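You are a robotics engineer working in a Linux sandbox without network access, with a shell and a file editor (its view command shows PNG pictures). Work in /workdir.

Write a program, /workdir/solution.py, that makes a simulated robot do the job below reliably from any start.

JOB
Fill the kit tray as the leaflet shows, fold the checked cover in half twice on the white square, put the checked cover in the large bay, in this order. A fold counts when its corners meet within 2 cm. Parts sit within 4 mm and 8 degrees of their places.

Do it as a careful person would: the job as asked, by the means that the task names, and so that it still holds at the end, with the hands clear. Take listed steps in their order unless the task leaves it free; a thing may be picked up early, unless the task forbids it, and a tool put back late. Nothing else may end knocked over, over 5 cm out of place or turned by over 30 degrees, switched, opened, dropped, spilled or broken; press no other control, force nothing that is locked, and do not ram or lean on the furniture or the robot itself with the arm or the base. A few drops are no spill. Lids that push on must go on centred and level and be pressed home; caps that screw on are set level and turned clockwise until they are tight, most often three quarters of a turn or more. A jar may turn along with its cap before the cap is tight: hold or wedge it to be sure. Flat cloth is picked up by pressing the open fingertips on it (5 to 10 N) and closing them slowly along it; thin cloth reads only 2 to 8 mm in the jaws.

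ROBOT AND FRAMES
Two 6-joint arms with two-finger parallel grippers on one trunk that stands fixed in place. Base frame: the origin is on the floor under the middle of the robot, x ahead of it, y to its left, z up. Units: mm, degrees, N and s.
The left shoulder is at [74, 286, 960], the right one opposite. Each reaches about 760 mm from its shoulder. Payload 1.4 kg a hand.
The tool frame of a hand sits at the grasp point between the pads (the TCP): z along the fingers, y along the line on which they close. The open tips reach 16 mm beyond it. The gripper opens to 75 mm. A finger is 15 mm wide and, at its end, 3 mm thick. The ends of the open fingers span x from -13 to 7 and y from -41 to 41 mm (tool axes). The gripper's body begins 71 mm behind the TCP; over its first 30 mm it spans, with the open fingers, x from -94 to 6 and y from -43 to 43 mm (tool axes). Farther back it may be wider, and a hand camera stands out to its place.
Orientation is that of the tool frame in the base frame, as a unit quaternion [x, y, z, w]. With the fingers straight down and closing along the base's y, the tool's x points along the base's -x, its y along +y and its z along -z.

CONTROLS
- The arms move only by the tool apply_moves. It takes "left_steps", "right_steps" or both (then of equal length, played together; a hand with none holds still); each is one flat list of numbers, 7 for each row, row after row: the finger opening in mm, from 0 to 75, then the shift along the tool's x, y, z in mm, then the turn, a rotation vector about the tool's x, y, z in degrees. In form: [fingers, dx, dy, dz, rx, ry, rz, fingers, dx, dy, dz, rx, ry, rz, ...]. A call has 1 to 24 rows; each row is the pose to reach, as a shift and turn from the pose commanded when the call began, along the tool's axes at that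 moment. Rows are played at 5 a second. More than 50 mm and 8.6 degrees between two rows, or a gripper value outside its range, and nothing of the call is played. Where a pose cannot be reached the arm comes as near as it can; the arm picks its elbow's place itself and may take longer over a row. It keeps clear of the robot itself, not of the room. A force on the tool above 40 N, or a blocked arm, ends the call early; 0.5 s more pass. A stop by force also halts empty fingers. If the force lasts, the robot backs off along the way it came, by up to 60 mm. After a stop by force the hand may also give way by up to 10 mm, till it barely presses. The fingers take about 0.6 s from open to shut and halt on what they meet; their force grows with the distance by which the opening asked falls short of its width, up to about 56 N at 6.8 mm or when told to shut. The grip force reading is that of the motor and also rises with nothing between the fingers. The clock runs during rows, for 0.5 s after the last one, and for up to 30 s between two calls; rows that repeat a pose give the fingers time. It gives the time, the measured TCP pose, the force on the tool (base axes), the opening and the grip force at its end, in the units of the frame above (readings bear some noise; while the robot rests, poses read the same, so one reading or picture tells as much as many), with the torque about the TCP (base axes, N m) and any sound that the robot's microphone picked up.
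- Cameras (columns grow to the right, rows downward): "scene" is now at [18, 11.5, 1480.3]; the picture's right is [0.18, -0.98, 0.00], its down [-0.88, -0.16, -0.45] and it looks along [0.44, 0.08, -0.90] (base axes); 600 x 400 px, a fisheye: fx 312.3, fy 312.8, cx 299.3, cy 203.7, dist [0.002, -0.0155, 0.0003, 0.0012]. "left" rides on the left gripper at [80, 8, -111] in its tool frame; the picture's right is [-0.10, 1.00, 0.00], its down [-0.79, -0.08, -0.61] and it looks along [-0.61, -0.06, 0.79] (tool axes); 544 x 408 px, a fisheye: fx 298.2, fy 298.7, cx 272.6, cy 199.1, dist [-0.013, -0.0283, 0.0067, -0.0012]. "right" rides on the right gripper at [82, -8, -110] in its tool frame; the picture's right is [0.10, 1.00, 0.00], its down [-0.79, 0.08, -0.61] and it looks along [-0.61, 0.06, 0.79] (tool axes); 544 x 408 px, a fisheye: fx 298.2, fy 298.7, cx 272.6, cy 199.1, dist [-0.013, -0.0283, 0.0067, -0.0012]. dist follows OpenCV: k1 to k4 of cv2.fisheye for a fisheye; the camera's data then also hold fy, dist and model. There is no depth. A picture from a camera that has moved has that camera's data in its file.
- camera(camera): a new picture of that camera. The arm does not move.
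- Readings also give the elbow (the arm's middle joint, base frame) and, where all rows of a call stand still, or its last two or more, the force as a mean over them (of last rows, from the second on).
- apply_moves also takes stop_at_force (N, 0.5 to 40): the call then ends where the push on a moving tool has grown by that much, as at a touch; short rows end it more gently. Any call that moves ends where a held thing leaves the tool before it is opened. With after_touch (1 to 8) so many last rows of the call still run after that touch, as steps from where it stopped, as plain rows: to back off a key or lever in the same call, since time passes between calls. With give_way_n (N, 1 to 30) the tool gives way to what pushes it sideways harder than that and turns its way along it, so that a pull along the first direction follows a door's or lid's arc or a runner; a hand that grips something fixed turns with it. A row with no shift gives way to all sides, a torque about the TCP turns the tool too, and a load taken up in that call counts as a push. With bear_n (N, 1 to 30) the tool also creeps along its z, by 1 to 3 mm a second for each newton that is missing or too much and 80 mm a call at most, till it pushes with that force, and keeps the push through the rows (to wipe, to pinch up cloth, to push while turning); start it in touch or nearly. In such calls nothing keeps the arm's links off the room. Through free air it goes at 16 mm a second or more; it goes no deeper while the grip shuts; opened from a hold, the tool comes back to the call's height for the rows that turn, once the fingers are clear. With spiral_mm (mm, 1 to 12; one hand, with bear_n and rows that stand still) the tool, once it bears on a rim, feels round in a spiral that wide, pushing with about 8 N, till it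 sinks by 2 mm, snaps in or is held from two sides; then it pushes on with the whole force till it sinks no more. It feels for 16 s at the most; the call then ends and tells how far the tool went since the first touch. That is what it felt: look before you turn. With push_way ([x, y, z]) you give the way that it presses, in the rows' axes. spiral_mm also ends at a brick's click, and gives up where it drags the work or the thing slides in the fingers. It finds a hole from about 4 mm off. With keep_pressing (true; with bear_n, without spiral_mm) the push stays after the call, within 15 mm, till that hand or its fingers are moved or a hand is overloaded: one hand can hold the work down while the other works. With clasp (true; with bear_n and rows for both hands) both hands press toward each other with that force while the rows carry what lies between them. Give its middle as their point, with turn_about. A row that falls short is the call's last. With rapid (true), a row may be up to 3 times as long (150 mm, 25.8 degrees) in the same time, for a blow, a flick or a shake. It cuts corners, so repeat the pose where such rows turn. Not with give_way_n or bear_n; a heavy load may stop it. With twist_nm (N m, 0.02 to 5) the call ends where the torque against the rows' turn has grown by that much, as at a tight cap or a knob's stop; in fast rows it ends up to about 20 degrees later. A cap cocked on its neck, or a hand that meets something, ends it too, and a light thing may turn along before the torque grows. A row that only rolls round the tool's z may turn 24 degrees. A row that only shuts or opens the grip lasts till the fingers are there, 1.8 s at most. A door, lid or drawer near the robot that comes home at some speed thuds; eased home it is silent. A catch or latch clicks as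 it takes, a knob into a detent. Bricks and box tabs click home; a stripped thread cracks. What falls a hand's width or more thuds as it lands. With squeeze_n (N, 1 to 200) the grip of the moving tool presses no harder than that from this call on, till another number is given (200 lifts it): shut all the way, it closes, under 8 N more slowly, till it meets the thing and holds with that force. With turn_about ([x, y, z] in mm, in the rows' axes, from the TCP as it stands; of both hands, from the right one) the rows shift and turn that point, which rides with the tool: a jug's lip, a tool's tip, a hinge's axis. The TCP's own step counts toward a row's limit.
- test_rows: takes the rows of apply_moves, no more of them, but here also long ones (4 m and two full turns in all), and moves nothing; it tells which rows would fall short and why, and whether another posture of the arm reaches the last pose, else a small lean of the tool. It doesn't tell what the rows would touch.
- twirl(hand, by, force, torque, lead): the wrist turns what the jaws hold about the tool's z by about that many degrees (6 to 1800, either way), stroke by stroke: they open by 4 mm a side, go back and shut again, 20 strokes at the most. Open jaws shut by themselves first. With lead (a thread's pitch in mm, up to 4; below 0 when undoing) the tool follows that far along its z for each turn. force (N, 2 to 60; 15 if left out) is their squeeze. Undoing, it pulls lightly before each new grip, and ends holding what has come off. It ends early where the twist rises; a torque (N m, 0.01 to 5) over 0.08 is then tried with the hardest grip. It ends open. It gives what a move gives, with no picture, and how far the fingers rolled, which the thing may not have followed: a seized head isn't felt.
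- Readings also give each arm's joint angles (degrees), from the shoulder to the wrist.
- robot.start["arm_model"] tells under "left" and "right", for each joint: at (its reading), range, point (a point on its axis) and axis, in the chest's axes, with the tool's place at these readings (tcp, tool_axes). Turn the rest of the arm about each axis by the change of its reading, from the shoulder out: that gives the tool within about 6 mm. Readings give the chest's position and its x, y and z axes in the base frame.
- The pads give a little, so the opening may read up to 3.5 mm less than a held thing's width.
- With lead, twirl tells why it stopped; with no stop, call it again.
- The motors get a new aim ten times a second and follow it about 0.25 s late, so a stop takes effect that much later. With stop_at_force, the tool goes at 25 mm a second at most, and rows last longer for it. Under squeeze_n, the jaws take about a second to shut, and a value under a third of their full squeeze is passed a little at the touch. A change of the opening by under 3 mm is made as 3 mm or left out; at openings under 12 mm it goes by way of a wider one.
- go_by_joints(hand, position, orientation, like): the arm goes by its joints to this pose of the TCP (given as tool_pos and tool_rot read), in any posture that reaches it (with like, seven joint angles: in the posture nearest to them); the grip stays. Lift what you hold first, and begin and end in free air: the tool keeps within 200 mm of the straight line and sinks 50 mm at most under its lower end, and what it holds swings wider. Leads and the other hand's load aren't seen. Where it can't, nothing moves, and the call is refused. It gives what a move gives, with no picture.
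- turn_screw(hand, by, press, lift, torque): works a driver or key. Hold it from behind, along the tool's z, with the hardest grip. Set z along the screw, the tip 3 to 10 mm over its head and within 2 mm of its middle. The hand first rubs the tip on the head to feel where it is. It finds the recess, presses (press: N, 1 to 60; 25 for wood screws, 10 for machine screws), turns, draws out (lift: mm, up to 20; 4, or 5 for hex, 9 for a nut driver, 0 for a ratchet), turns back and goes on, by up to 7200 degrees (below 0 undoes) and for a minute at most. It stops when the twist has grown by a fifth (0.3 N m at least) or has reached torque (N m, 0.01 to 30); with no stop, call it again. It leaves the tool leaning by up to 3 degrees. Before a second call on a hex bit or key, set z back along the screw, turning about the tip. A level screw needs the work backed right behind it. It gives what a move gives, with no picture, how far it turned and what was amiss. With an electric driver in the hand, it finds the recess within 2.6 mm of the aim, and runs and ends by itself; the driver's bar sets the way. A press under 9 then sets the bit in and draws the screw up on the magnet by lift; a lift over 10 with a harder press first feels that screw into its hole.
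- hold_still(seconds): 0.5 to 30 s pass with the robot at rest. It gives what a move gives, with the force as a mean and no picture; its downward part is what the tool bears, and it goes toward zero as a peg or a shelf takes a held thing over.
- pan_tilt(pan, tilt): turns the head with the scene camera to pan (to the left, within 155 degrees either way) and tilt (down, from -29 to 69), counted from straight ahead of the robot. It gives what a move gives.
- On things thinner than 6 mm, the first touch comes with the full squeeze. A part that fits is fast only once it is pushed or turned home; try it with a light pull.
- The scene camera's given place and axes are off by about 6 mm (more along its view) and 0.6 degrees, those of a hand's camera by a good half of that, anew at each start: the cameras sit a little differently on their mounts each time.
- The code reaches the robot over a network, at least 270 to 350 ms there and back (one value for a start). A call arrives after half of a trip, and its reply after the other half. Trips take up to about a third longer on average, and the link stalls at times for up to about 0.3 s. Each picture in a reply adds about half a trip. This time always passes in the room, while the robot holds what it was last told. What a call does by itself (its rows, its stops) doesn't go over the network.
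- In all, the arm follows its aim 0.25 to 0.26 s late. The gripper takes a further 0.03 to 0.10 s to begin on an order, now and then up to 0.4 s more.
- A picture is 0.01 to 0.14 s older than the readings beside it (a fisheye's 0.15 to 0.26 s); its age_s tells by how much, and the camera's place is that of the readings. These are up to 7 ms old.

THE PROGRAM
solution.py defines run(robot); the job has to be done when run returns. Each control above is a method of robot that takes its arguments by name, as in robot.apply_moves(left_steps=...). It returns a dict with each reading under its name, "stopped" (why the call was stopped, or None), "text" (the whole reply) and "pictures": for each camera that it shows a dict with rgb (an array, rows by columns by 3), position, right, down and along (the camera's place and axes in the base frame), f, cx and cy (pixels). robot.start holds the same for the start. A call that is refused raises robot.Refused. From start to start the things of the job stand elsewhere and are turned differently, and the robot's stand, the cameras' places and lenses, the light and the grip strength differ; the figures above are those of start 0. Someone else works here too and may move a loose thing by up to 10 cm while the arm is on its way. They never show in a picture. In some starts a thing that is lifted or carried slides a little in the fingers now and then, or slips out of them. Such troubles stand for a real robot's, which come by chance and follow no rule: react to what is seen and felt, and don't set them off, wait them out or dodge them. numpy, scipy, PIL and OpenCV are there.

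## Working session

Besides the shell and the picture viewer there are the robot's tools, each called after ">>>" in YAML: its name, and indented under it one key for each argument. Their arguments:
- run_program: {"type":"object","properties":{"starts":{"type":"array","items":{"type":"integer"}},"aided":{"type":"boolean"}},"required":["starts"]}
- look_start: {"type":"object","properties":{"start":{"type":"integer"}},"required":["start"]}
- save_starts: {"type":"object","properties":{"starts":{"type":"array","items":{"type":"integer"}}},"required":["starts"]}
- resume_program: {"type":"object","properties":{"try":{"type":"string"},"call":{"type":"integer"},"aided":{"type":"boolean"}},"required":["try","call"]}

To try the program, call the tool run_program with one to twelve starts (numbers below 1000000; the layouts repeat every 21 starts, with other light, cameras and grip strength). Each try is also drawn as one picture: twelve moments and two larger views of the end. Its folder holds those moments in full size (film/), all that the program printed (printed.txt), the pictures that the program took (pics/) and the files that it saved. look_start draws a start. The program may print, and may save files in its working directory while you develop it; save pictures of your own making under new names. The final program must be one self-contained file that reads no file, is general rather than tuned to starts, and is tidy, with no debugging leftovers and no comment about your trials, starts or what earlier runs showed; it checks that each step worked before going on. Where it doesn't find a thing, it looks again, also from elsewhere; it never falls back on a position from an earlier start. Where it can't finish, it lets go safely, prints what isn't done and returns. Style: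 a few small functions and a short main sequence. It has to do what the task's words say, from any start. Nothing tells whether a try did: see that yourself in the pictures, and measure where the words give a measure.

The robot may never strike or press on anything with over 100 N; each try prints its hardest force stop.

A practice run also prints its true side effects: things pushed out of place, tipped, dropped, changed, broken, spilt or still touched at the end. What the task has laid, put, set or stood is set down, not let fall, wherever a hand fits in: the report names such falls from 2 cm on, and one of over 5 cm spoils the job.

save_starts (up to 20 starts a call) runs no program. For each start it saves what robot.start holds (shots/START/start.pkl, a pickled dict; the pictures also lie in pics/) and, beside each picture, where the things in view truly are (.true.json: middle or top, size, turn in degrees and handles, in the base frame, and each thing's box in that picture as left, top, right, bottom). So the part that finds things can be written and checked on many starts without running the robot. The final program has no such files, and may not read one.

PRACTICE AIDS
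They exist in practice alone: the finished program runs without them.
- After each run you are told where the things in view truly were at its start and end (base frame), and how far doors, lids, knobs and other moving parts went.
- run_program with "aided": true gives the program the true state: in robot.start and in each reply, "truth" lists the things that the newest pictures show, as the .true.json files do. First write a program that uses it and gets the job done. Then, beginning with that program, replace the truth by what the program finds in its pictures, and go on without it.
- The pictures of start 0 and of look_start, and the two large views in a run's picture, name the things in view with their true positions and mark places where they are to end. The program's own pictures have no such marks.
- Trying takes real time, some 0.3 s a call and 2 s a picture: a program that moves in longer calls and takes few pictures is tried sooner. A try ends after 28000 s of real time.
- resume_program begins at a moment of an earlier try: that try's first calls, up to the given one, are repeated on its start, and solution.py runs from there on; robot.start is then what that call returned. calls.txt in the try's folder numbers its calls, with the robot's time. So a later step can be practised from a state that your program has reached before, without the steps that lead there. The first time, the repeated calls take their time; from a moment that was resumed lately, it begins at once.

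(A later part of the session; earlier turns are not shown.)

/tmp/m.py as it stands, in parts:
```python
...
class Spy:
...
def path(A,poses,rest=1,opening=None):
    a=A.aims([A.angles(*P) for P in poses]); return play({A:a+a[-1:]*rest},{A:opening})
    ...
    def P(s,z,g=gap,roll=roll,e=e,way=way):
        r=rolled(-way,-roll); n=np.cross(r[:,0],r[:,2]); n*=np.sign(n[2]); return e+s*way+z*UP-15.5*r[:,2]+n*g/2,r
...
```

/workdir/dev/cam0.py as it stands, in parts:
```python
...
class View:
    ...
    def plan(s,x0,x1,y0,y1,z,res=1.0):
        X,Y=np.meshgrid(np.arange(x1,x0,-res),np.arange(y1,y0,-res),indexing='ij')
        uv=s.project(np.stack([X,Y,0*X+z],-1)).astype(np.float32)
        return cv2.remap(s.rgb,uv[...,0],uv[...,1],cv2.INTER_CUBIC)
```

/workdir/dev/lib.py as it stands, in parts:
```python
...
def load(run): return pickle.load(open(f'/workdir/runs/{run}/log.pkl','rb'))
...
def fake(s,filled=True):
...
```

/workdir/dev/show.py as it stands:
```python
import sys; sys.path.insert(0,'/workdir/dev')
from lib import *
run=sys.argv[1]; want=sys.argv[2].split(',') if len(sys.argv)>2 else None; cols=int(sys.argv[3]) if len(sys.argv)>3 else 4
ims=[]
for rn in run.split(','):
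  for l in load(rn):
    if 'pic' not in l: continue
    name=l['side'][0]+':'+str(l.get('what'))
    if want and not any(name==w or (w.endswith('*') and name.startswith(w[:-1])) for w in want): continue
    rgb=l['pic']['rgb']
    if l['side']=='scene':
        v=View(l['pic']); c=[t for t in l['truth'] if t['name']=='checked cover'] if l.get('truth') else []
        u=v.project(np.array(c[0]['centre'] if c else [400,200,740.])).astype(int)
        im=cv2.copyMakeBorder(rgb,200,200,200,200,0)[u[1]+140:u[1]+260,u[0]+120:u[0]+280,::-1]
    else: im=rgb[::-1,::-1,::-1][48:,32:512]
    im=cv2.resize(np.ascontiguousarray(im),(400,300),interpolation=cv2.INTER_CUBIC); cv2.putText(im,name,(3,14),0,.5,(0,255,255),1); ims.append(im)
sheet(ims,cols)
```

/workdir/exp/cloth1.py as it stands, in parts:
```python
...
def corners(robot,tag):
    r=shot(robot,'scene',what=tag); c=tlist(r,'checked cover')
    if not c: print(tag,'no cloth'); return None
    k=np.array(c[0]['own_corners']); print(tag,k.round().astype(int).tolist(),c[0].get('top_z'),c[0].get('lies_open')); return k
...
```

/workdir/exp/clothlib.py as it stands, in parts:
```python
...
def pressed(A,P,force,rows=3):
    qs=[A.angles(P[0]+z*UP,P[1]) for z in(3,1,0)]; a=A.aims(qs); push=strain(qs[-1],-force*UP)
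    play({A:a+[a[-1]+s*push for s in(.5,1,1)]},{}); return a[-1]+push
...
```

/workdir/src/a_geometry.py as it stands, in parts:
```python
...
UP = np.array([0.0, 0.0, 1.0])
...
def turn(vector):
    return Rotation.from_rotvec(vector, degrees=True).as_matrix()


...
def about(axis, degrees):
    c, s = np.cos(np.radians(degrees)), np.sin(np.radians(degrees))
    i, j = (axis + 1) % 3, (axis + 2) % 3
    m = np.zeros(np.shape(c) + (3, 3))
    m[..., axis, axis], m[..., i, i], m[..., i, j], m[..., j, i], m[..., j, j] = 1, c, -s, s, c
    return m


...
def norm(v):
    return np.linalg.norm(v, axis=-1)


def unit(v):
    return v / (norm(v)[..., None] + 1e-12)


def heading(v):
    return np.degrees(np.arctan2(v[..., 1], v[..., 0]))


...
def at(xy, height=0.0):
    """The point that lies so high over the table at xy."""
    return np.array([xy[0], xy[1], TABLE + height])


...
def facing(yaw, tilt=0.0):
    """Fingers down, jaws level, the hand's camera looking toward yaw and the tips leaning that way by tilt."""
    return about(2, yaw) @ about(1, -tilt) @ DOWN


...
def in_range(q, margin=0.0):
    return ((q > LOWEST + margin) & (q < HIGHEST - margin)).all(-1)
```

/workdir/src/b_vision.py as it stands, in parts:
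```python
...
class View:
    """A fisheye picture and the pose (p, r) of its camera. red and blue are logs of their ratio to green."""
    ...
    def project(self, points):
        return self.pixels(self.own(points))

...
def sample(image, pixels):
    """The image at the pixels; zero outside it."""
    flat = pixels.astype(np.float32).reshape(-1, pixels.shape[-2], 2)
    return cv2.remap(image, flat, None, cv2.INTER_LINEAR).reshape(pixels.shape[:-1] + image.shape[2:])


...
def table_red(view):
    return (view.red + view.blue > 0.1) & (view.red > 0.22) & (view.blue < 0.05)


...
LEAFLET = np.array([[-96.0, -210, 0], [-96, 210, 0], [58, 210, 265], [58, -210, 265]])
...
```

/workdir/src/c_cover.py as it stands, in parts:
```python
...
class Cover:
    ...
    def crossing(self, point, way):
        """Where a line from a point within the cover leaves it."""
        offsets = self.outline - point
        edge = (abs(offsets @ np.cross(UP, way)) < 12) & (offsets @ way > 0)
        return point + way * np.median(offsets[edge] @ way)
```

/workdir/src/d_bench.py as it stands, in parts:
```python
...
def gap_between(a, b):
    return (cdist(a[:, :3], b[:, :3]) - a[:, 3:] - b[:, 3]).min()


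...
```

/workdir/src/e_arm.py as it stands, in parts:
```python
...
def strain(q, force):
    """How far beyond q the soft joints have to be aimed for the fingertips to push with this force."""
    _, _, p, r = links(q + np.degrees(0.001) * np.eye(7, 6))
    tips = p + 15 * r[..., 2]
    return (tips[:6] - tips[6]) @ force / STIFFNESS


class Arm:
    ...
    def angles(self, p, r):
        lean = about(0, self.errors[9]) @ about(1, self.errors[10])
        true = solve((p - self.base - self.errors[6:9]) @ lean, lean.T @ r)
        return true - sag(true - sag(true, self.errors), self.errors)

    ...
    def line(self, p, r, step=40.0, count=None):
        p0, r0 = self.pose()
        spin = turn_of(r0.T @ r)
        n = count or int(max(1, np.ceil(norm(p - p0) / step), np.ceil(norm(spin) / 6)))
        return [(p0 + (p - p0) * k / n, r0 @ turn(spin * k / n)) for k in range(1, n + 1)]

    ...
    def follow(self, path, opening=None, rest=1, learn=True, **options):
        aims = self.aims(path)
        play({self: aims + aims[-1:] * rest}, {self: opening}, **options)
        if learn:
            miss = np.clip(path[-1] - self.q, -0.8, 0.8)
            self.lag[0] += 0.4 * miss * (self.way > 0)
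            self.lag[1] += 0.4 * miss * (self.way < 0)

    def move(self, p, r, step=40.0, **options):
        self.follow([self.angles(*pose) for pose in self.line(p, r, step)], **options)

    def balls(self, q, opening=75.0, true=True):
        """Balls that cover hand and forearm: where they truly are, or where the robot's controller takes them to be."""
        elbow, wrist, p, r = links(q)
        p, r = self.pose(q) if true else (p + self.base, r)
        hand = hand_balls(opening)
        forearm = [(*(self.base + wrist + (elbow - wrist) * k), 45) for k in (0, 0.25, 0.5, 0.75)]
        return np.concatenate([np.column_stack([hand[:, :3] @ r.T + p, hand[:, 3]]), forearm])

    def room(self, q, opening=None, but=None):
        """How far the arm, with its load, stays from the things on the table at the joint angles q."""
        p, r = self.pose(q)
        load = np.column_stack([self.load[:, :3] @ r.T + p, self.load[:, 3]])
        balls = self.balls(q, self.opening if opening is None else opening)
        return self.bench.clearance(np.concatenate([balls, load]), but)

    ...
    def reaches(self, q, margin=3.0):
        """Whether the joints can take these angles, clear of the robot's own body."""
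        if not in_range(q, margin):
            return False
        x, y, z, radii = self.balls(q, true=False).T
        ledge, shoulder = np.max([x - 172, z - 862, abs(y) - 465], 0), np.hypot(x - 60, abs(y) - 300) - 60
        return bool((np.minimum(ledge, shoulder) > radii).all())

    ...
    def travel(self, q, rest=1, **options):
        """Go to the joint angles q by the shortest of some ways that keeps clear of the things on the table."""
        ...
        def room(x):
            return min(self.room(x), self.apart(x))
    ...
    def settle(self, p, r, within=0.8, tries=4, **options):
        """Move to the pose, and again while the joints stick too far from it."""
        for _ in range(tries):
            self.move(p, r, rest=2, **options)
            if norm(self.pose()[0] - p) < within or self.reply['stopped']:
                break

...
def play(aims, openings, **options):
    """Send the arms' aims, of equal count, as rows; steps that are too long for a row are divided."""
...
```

>>> resume_program:
  try: "056_start1"
  call: 123
  aided: true

```text
start 1: the program ran to its end; ended at 366 s after 37 calls; force stops 0; side effects: none; picture: runs/058_start1/film.png
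truly, at the start (base frame, mm): thread spool middle [525.0, -154.0, 768.0], turned -146.0 degrees; thread spool middle [674.0, -300.0, 768.0], turned -95.0 degrees; braid reel middle [589.0, -328.0, 760.0], turned -99.0 degrees; needle tube middle [514.0, -433.0, 769.0], turned -73.0 degrees; button tin middle [587.0, -66.0, 760.0], turned 68.0 degrees; pincushion middle [568.0, -243.0, 763.0], turned 92.0 degrees; checked cover middle [466.0, 197.0, 741.0], its own corners [[303.0, 347.0, 741.0], [316.0, 45.0, 742.0], [620.0, 53.0, 741.0], [606.0, 355.0, 741.0]], 100% lying open; white square top [435.0, 190.0, 740.0], turned -90.0 degrees; large bay top [375.0, -240.0, 745.0], turned -90.0 degrees; kit tray middle [375.0, -175.0, 758.0], turned -90.0 degrees
truly, at the end (base frame, mm): thread spool middle [525.0, -154.0, 768.0], turned -146.0 degrees; thread spool middle [674.0, -300.0, 768.0], turned -95.0 degrees; braid reel middle [589.0, -328.0, 760.0], turned -99.0 degrees; needle tube middle [514.0, -433.0, 769.0], turned -73.0 degrees; button tin middle [587.0, -66.0, 760.0], turned 68.0 degrees; pincushion middle [568.0, -243.0, 763.0], turned 92.0 degrees; checked cover middle [374.0, -245.0, 756.0], its own corners [[439.0, -304.0, 763.0], [388.0, -322.0, 746.0], [453.0, -315.0, 750.0], [447.0, -303.0, 760.0]], 24% lying open; white square top [435.0, 190.0, 740.0], turned -90.0 degrees; large bay top [375.0, -240.0, 745.0], turned -90.0 degrees; fabric roll middle [380.0, 955.0, 775.0], turned -90.0 degrees
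{}
[[-3, 5], [-12, 25], [-10, 24]] max 28
[-29.9  45.4  94.   43.3   2.6 -61.8]
tent [[2.0, 2.0], [5.0, 3.0], [3.0, 3.0], [2.0, 3.0]]
[ 33.4  55.1  95.  -12.6  45.  -47.1] 2.7042289235736234
w 4.4
hang 4.1 [[-4, 7], [-13, 20], [-16, 13]] max 24
[[-1, 6], [-22, 7], [-19, -44]] max 54
=> [[1, 8], [-11, 14], [-18, -51]] max 65 top 38 open 0.24 in bay [-1. -5. 11.]
```

```bash
cd /workdir; python3 dev/show.py 058_start1 'l:3*,r:3*,s:tent,s:3*' 5
```

```text
(no output)
```

View /workdir/m.png

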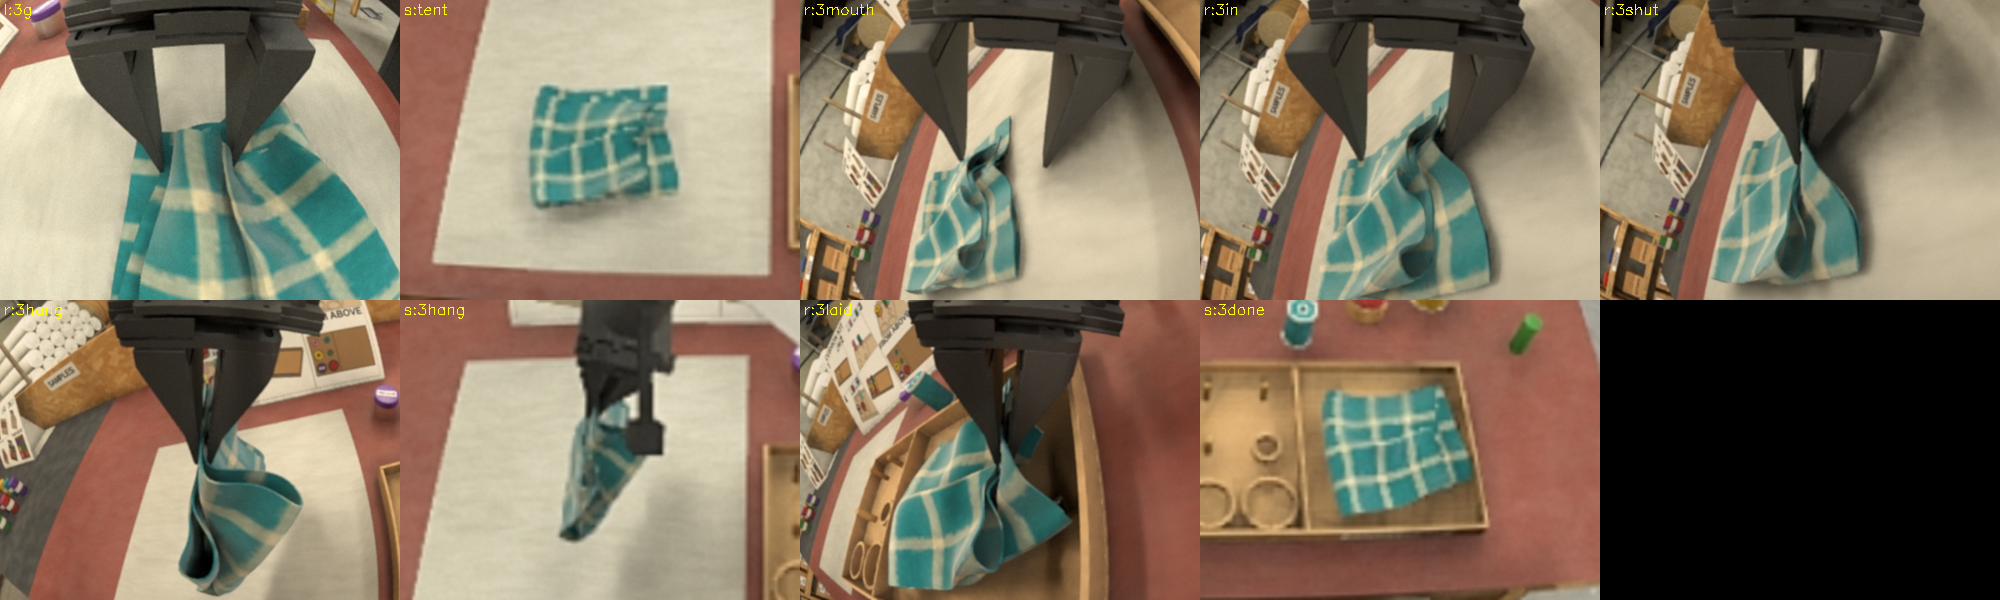

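```bash
cd /workdir; cat > dev/t33.py <<'E'
import sys; sys.path.insert(0,'/workdir/dev')
from lib import *
def jaw(spot,roll,tilt,w,yaw=0):
    "roll>0: fingers point left"
    r=about(2,yaw)@about(0,roll)@facing(0,tilt); n=r[:,1]*np.sign(r[2,1]) if roll else 0*UP
    return spot-15.5*r[:,2]+n*w/2,r
def best(A,spot,sense,w,room=3):
    for roll in range(65,15,-5):
        for tilt in (0,8,16,24,32):
            q=A.angles(*jaw(spot,sense*roll,tilt,w))
            if A.reaches(q,4) and A.room(q,float(w))>0 and A.room(A.angles(*jaw(spot+room*3*UP,sense*roll,tilt,w)),float(w))>room*3: return '%d/%d'%(roll,tilt)
    return '-'
for s in (0,1,2,4,11,13,3):
    b,(L,R),k,Ly=fake(s); sx,sy=b.square[:2]
    for x in sorted({max(330,sx-120),max(370,sx-120)}):
        print((int(sx),int(sy)),int(x),'entry',best(L,at([x,sy+200],6),-1,36),'pull',best(L,at([x,sy+270],20),-1,0),'end',[best(L,at([x,sy+e+18],14),1,20) for e in(-100,-60,-20,20)],'R',[best(R,at([x,sy+e-25],6),1,44) for e in(-60,-40,-20,0,20)],'bay',best(R,at([sx-90,sy-430-50],18),1,20))
E
python3 dev/t33.py; python3 - <<'E'
import sys; sys.path.insert(0,'/workdir/dev')
from lib import *
for rn in ['014_start0','014_start2','014_start10','014_start11','022_start1']:
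    l=[l for l in load(rn) if l.get('side')=='scene' and l.get('truth')][0]; v=View(l['pic']); sq=[t for t in l['truth'] if t['name']=='white square'][0]['top']
    ys=np.arange(sq[1]+190,1000,4.); m=sample(table_red(v).astype(np.float32),v.project(np.array([[sq[0]+30,y,740] for y in ys]))[None])[0]
    print(rn,sq,ys[np.argmax(m<.5)])
E
```

```text
(435, 140) 330 entry 65/0 pull 65/16 end ['45/16', '50/16', '55/16', '65/16'] R ['60/0', '65/0', '65/0', '65/0', '65/0'] bay 60/0
(435, 140) 370 entry 65/8 pull 65/16 end ['55/32', '60/32', '65/32', '65/24'] R ['65/8', '65/0', '65/0', '65/0', '65/0'] bay 60/0
(435, 190) 330 entry 65/8 pull 65/32 end ['50/16', '60/16', '65/16', '65/8'] R ['60/0', '65/0', '65/0', '65/0', '65/0'] bay 60/0
(435, 190) 370 entry 65/16 pull 65/32 end ['60/32', '65/32', '65/16', '65/8'] R ['65/8', '65/0', '65/0', '65/0', '65/0'] bay 60/0
(385, 290) 330 entry 60/32 pull 50/32 end ['60/8', '65/0', '65/0', '65/0'] R ['60/0', '65/0', '65/0', '65/0', '65/0'] bay 60/0
(385, 290) 370 entry 65/32 pull 50/32 end ['55/0', '65/8', '65/0', '65/0'] R ['60/0', '65/0', '65/0', '65/0', '65/0'] bay 60/0
(485, 290) 365 entry 65/32 pull 50/32 end ['60/8', '65/8', '65/0', '65/0'] R ['65/24', '65/0', '65/0', '65/0', '65/0'] bay 60/0
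(485, 290) 370 entry 65/32 pull 50/32 end ['60/8', '65/8', '65/0', '65/0'] R ['65/24', '65/0', '65/0', '65/0', '65/0'] bay 60/0
(335, 240) 330 entry 65/24 pull 60/32 end ['55/8', '65/16', '65/8', '65/0'] R ['60/0', '65/0', '65/0', '65/0', '65/0'] bay 25/0
(335, 240) 370 entry 65/24 pull 60/32 end ['60/16', '65/16', '65/8', '65/0'] R ['65/0', '65/0', '65/0', '65/0', '65/0'] bay 25/0
(385, 140) 330 entry 65/0 pull 65/16 end ['45/16', '50/16', '55/16', '65/16'] R ['60/0', '65/0', '65/0', '65/0', '65/0'] bay 60/0
(385, 140) 370 entry 65/8 pull 65/16 end ['55/32', '60/32', '65/32', '65/24'] R ['60/0', '65/0', '65/0', '65/0', '65/0'] bay 60/0
(385, 240) 330 entry 65/24 pull 60/32 end ['55/8', '65/16', '65/8', '65/0'] R ['60/0', '65/0', '65/0', '65/0', '65/0'] bay 60/0
(385, 240) 370 entry 65/24 pull 60/32 end ['55/16', '65/16', '65/8', '65/0'] R ['60/0', '65/0', '65/0', '65/0', '65/0'] bay 60/0
014_start0 [435.0, 140.0, 740.0] 330.0
014_start2 [385.0, 290.0, 740.0] 756.0
014_start10 [385.0, 240.0, 740.0] 702.0
014_start11 [335.0, 240.0, 740.0] 430.0
022_start1 [435.0, 190.0, 740.0] 380.0
```

```bash
cd /workdir; cp src/h_cloth.py bak/h_cloth_v1.py; cp exp/clothlib.py bak/clothlib_v1.py; cat > src/h_cloth.py <<'E'


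# ---------------------------------------------------------------- moves on cloth

def tip_pose(spot, r):
    """The tool's pose, turned by r, at which the lowest part of the shut fingertips is at spot."""
    return spot - np.clip(-40 * r[..., 2:, 0], -7, 7) * r[..., 0] - 15.5 * r[..., 2], r


def pad_pose(spot, r, opening=0.0):
    """The tool's pose, rolled on its side by r, at which the end of the lower pad is at spot."""
    return spot - 15.5 * r[:, 2] + np.sign(r[2, 1]) * r[:, 1] * opening / 2, r


def rolled(way, roll, tilt):
    """The hand with its camera toward the robot, tilted outward, and rolled so that its fingers lean toward way."""
    return turn(np.cross(way, UP) * roll) @ facing(heading(way) - 90 * np.sign(way[1]), tilt)


def leaning(arm, p, r):
    """The joint angles for the pose, leant outward about the fingertips no more than the arm's reach needs."""
    way = heading(p - arm.base)
    rs = about(2, way) @ about(1, -np.arange(0, 56, 2)) @ about(2, -way) @ r
    qs = arm.angles(p + 15.5 * (r - rs)[..., 2], rs)
    return qs[in_range(qs, 4).argmax()]


def between(keys, step):
    """Rows at most step apart on the straight lines through the keys."""
    keys = np.array(keys, float)
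    return [row for a, b in zip(keys, keys[1:]) for row in np.linspace(a, b, int(norm(b - a) / step) + 2)[1:]]


def trace(arm, poses, opening=None, rest=1):
    arm.follow([leaning(arm, *pose) for pose in poses], opening, rest, learn=False)


def carry(poses, step, rest=2):
    """Take the hands, in step with each other, in straight lines to their poses."""
    count = max(len(arm.line(*pose, step)) for arm, pose in poses.items())
    aims = {arm: arm.aims([arm.angles(*x) for x in arm.line(*pose, count=count)]) for arm, pose in poses.items()}
    play({arm: rows + rows[-1:] * rest for arm, rows in aims.items()}, {})


def hover(poses, opening):
    for arm, (p, r) in list(poses.items())[::-1]:
        arm.travel(leaning(arm, p + 55 * UP, r), opening=opening)


def press(poses, force):
    """Come down from the hover and press the fingertips on the cloth. Gives the aims that keep them pressed."""
    carry({arm: (p + 14 * UP, r) for arm, (p, r) in poses.items()}, 15)
    aims = {}
    for arm, (p, r) in poses.items():
        arm.settle(p + 7 * UP, r, 1.5, 2)
        path = [arm.angles(p + height * UP, r) for height in (3, 1, 0)]
        rows = arm.aims(path)
        aims[arm] = rows + [rows[-1] + share * strain(path[-1], -force * UP) for share in (0.5, 1, 1)]
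    play(aims, {})
    return {arm: rows[-1] for arm, rows in aims.items()}


def close_slowly(aims, width=0.0):
    """Close the fingers to width while the arms keep their aims; cloth that gives makes the robot stop on the way."""
    for _ in range(4):
        start = max(min(arm.width, arm.opening) for arm in aims)
        widths = np.maximum(width, np.arange(start - 4, min(start, width) - 12, -4))
        if not play({arm: [aim] * len(widths) for arm, aim in aims.items()}, dict.fromkeys(aims, widths))['stopped']:
            break


def holding(arms):
    return all(0.8 < arm.width < 12 for arm in arms)


def let_go(arms):
    """Open the upright fingers by and by and draw them up out of the cloth."""
    poses = {arm: arm.pose() for arm in arms}
    play({arm: arm.aims([leaning(arm, p + height * UP, r) for height in (0, 0, 1, 5, 20, 45, 85, 85)])
          for arm, (p, r) in poses.items()}, {arm: [arm.width + gap for gap in (4, 10, 18, 22)] for arm in arms})


def raise_tent(arm, spot, way, gather=36.0):
    """Push all layers at spot together into a tent whose ridge runs along way, and leave it standing."""
    p, r = min((tip_pose(spot, facing(heading(sense * way), tilt)) for tilt in (0, 15) for sense in (1, -1)),
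               key=lambda pose: not arm.reaches(arm.angles(*pose), 8))
    hover({arm: (p, r)}, 74.0)
    close_slowly(press({arm: (p, r)}, 10.0), 74.0 - gather)
    arm.move(p + 9 * UP, r, rest=2)
    trace(arm, [(p + height * UP, r) for height in (9, 9, 12, 30, 55, 80)], opening=62.0)


def slide_under(arm, mouth, way, r, opening, depth):
    """Slide the lower finger along way into the tent's mouth and shut the other one on it."""
    def pose(ahead, height, width=opening):
        return pad_pose(mouth + ahead * way + height * UP, r, width)
    arm.travel(leaning(arm, *pose(-30, 60)), opening=opening)
    arm.move(*pose(-22, 14), 15)
    arm.settle(*pose(-18, 5), 1.2, 3)
    arm.move(*pose(depth, 5), 5, rest=2)
    widths = np.linspace(opening, 0, 9)[1:]
    aims = arm.aims([arm.angles(*pose(depth, 15 - 10 * width / opening, width)) for width in widths])
    play({arm: aims}, {arm: widths})
    close_slowly({arm: aims[-1]})
    return holding([arm])


def slide_out(arm, way, reach):
    """Open the rolled hand and draw its lower finger out from under the cloth, toward way by reach at most."""
    p, r = arm.pose()
    steps = [(0, 0, 6), (0, -2, 12), (0, -3, 18), (.1, -3, 22), (.3, -2, 22), (.55, 1, 22), (.8, 9, 22), (1, 35, 22),
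             (1, 80, 22)]
    trace(arm, [pad_pose(p + 15.5 * r[:, 2] + share * reach * way + height * UP, r, width - 2)
                for share, height, width in steps], [width for *_, width in steps])


# ---------------------------------------------------------------- the first fold

def holds(arm, spots, ridges):
    """Ways to pinch up a ridge at the first spot and take it through the others: cost, poses and joint angles.

    The hand leans outward no more than the arm's reach needs, at the first spot with its jaws level."""
    skew, flip = np.array(list(product(range(-36, 49, 12), (0, 180)))).T[..., None, None]
    spots, leans = np.array(spots)[:, None], np.arange(0, 53, 4)
    yaw = np.array(ridges)[:, None] + flip + skew
    way = np.where(np.arange(len(spots))[:, None] > 0, heading(spots - arm.base), yaw)
    p, r = tip_pose(spots, about(2, way) @ about(1, -leans) @ about(2, -way) @ facing(yaw))
    qs = arm.angles(p + 4 * UP, r)
    usable = in_range(qs, 4)
    found = []
    for k in np.flatnonzero(usable.any(2).all(1)):
        least = k, np.arange(len(spots)), usable[k].argmax(1)
        slant = leans[least[2]]
        if abs(np.diff(qs[least], axis=0)).max() < 120 and all(arm.reaches(q) and arm.room(q, 40.0) > 1 for q in qs[least]):
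            found.append(((skew[k].item() / 15) ** 2 + (slant[0] / 25) ** 2 + (slant.max() / 40) ** 2,
                          list(zip(p[least], r[least])), [arm.balls(q) for q in qs[least]]))
    return found


def plan_first_fold(bench, corners, grips):
    """The cost and the poses by which both hands take the cover up across its middle and trail it down double."""
    ridge, span, plans = heading(grips[0] - grips[1]), norm(grips[0] - grips[1]), [(np.inf, None)]
    for x, aside in product((365, 385, 345, 325, 305), (20, -10)):
        if x < bench.square[0] - 105 or x + 175 > bench.leaflet[0] + LEAFLET[0, 0]:
            continue
        options = []
        for arm, grip, side in zip(bench.arms, grips, (1, -1)):
            end = at([x - 68, bench.square[1] + aside + side * span / 2])
            run = [end + [ahead, 0, height] for ahead, height in ((232, 166), (180, 135), (128, 105), (0, 6))]
            options.append(holds(arm, [grip, grip + 168 * UP, *run], [ridge] * 2 + [90] * 4))
        plans += [(a[0] + b[0] + abs(x - 365) / 60 + (aside < 0) * 0.3, dict(zip(bench.arms, (a[1], b[1]))))
                  for a, b in product(*options) if all(gap_between(*pair) > 22 for pair in zip(a[2], b[2]))]
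    return min(plans, key=lambda plan: plan[0])


def side_grips(corners, cover=None):
    """Where to pinch the flat cover: just inside the middles of its left and right edge."""
    a, b, c, d = max((np.roll(corners, k, 0) for k in range(4)), key=lambda k: (k[1] - k[0])[0])
    ahead = unit(b - a + c - d)
    left, middle = np.cross(UP, ahead), corners.mean(0) + ahead
    return [(cover.crossing(middle, side * left) if cover else middle + 151 * side * left) - 14 * side * left for side in (1, -1)]


def drag_nearer(bench, cover):
    """Draw the flat cover toward the right arm, under the left hand's fingertips."""
    arm = bench.arms[0]
    shift = at(bench.square) + [-30, -25, 0] - cover.middle
    corner = max(cover.corners, key=lambda corner: corner @ unit(shift))
    p, r = tip_pose(corner + 45 * unit(cover.middle - corner), facing(heading(shift) + 90))
    hover({arm: (p, r)}, 30.0)
    press({arm: (p, r)}, 6.0)
    path = [arm.angles(spot, r) for spot in between([p, p + shift], 6)]
    play({arm: [aim + strain(q, -6 * UP + 3 * unit(shift)) for aim, q in zip(arm.aims(path), path)]}, {})
    trace(arm, [(arm.pose()[0] + height * UP, r) for height in (3, 15, 45, 80)])


def fold_first(bench, plan):
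    grip, lifted, start, *run = [dict(zip(plan, poses)) for poses in zip(*plan.values())]
    hover(grip, 40.0)
    close_slowly(press(grip, 7.0))
    held = holding(plan)
    if held:
        carry({arm: (p + 30 * UP, r) for arm, (p, r) in grip.items()}, 10)
        held = holding(plan)
    if held:
        carry(lifted, 13, rest=3)
        carry(start, 25, rest=5)
        for poses in run:
            carry(poses, 12, rest=2 * (poses is run[-1]))
    else:
        carry({arm: (p + 5 * UP, r) for arm, (p, r) in grip.items()}, 10)
    let_go(plan)
    return held
E
cat > dev/t34.py <<'E'
import sys; sys.path.insert(0,'/workdir/dev')
from lib import *
def desc(res):
    if res[1] is None: return '-'
    return '%.1f:'%res[0]+','.join('%s%+d/%d'%(A.side[0],heading(np.cross(P[0][1][:,1],UP)),np.degrees(np.arcsin(-P[0][1][2,0]))) for A,P in res[1].items())+' x%d'%(list(res[1].values())[0][-1][0][0]+68)
for s in range(20):
    b,(L,R),k,Ly=fake(s); k=k[[0,1,2,3]]; k=np.array(sorted(k,key=lambda c:heading(c-k.mean(0)))); k[:,2]=740; t=time.time()
    pl=plan_first_fold(b,k,side_grips(k)); t=time.time()-t; k2=k-k.mean(0)+at(b.square)+[-30,-25,0]
    print(s,b.square[:2],int(b.leaflet[0]-96),desc(pl),'| dragged',desc(plan_first_fold(b,k2,side_grips(k2))) if pl[0]>4 else '','%.1fs'%t)
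E
python3 dev/t34.py
```

```text
0 [435. 140.] 669 0.4:l+75/0,r+75/0 x365 | dragged  3.8s
1 [435. 190.] 669 1.1:l+91/0,r+91/15 x365 | dragged  2.3s
2 [385. 290.] 642 2.1:l+79/0,r+79/20 x365 | dragged  6.4s
3 [385. 240.] 631 4.2:l+113/0,r+101/39 x365 | dragged - 3.8s
4 [485. 290.] 719 - | dragged 9.1:l+97/0,r+61/28 x385 0.3s
5 [435. 140.] 669 1.3:l+103/0,r+103/24 x365 | dragged  2.9s
6 [435. 190.] 669 0.7:l+87/0,r+87/4 x365 | dragged  2.9s
7 [385. 240.] 619 1.4:l+85/0,r+85/16 x365 | dragged  3.8s
8 [385. 240.] 619 1.7:l+100/0,r+100/20 x365 | dragged  3.1s
9 [435. 140.] 669 0.4:l+93/0,r+93/0 x365 | dragged  3.1s
10 [385. 240.] 609 1.2:l+97/0,r+97/12 x365 | dragged  3.7s
11 [335. 240.] 501 1.7:l+96/0,r+96/16 x325 | dragged  1.1s
12 [385. 290.] 643 2.1:l+74/0,r+74/19 x365 | dragged  3.5s
13 [385. 140.] 619 0.5:l+106/0,r+106/8 x365 | dragged  4.0s
14 [385. 240.] 619 1.0:l+91/0,r+91/3 x365 | dragged  4.0s
15 [385. 240.] 633 1.4:l+78/0,r+78/16 x365 | dragged  4.2s
16 [385. 190.] 619 1.3:l+89/0,r+101/0 x365 | dragged  4.3s
17 [385. 140.] 619 0.4:l+89/0,r+89/0 x365 | dragged  4.6s
18 [385. 190.] 619 1.1:l+106/0,r+106/16 x365 | dragged  6.1s
19 [385. 240.] 642 1.2:l+81/0,r+81/12 x365 | dragged  5.7s
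```

```bash
cd /workdir; ls; ls src dev exp bak; wc -l src/*.py; cat dev/build.sh dev/x.sh
```

```text
__pycache__
bak
dev
exp
m.png
m2.png
pics
runs
shots
solution.py
src
start0
tools_show.py
bak:
clothlib_v1.py
h_cloth_v1.py
src_1
src_2

dev:
base0.py
build.sh
cam0.py
fing.pkl
fit0.py
fits12.pkl
kin_probe.py
layouts.py
lib.py
mont.py
plot.py
show.py
t1.py
t10.py
t11.py
t12.py
t13.py
t14.py
t15.py
t16.py
t17.py
t2.py
t20.py
t21.py
t22.py
t23.py
t24.py
t25.py
t26.py
t27.py
t28.py
t29.py
t3.py
t30.py
t31.py
t32.py
t33.py
t34.py
t4.py
t5.py
t6.py
t7.py
t8.py
t9.py
trayviews.pkl
trayviews2.pkl
x.sh

exp:
cloth1.py
cloth2.py
cloth3.py
cloth4.py
cloth5.py
clothlib.py
collect.py
common.py
g1.py
g2.py
g3.py
g4.py
g5.py
g6.py
g7.py
g8.py
g9.py
h1.py
h1lib.py
h2.py
probe.py

src:
a_geometry.py
b_vision.py
c_cover.py
d_bench.py
e_arm.py
f_calibrate.py
h_cloth.py
  107 src/a_geometry.py
  300 src/b_vision.py
   46 src/c_cover.py
   59 src/d_bench.py
  223 src/e_arm.py
   63 src/f_calibrate.py
  193 src/h_cloth.py
  991 total
#!/bin/bash
# usage: build.sh main.py
cd /workdir; cat src/[a-y]_*.py ${1:-src/z_main.py} > solution.py; python3 -m py_compile solution.py && wc -l solution.py
#!/bin/bash
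cd /workdir; cat exp/common.py exp/clothlib.py exp/$1.py > /tmp/m.py; dev/build.sh /tmp/m.py; echo ${2:-0} > /tmp/variant
```

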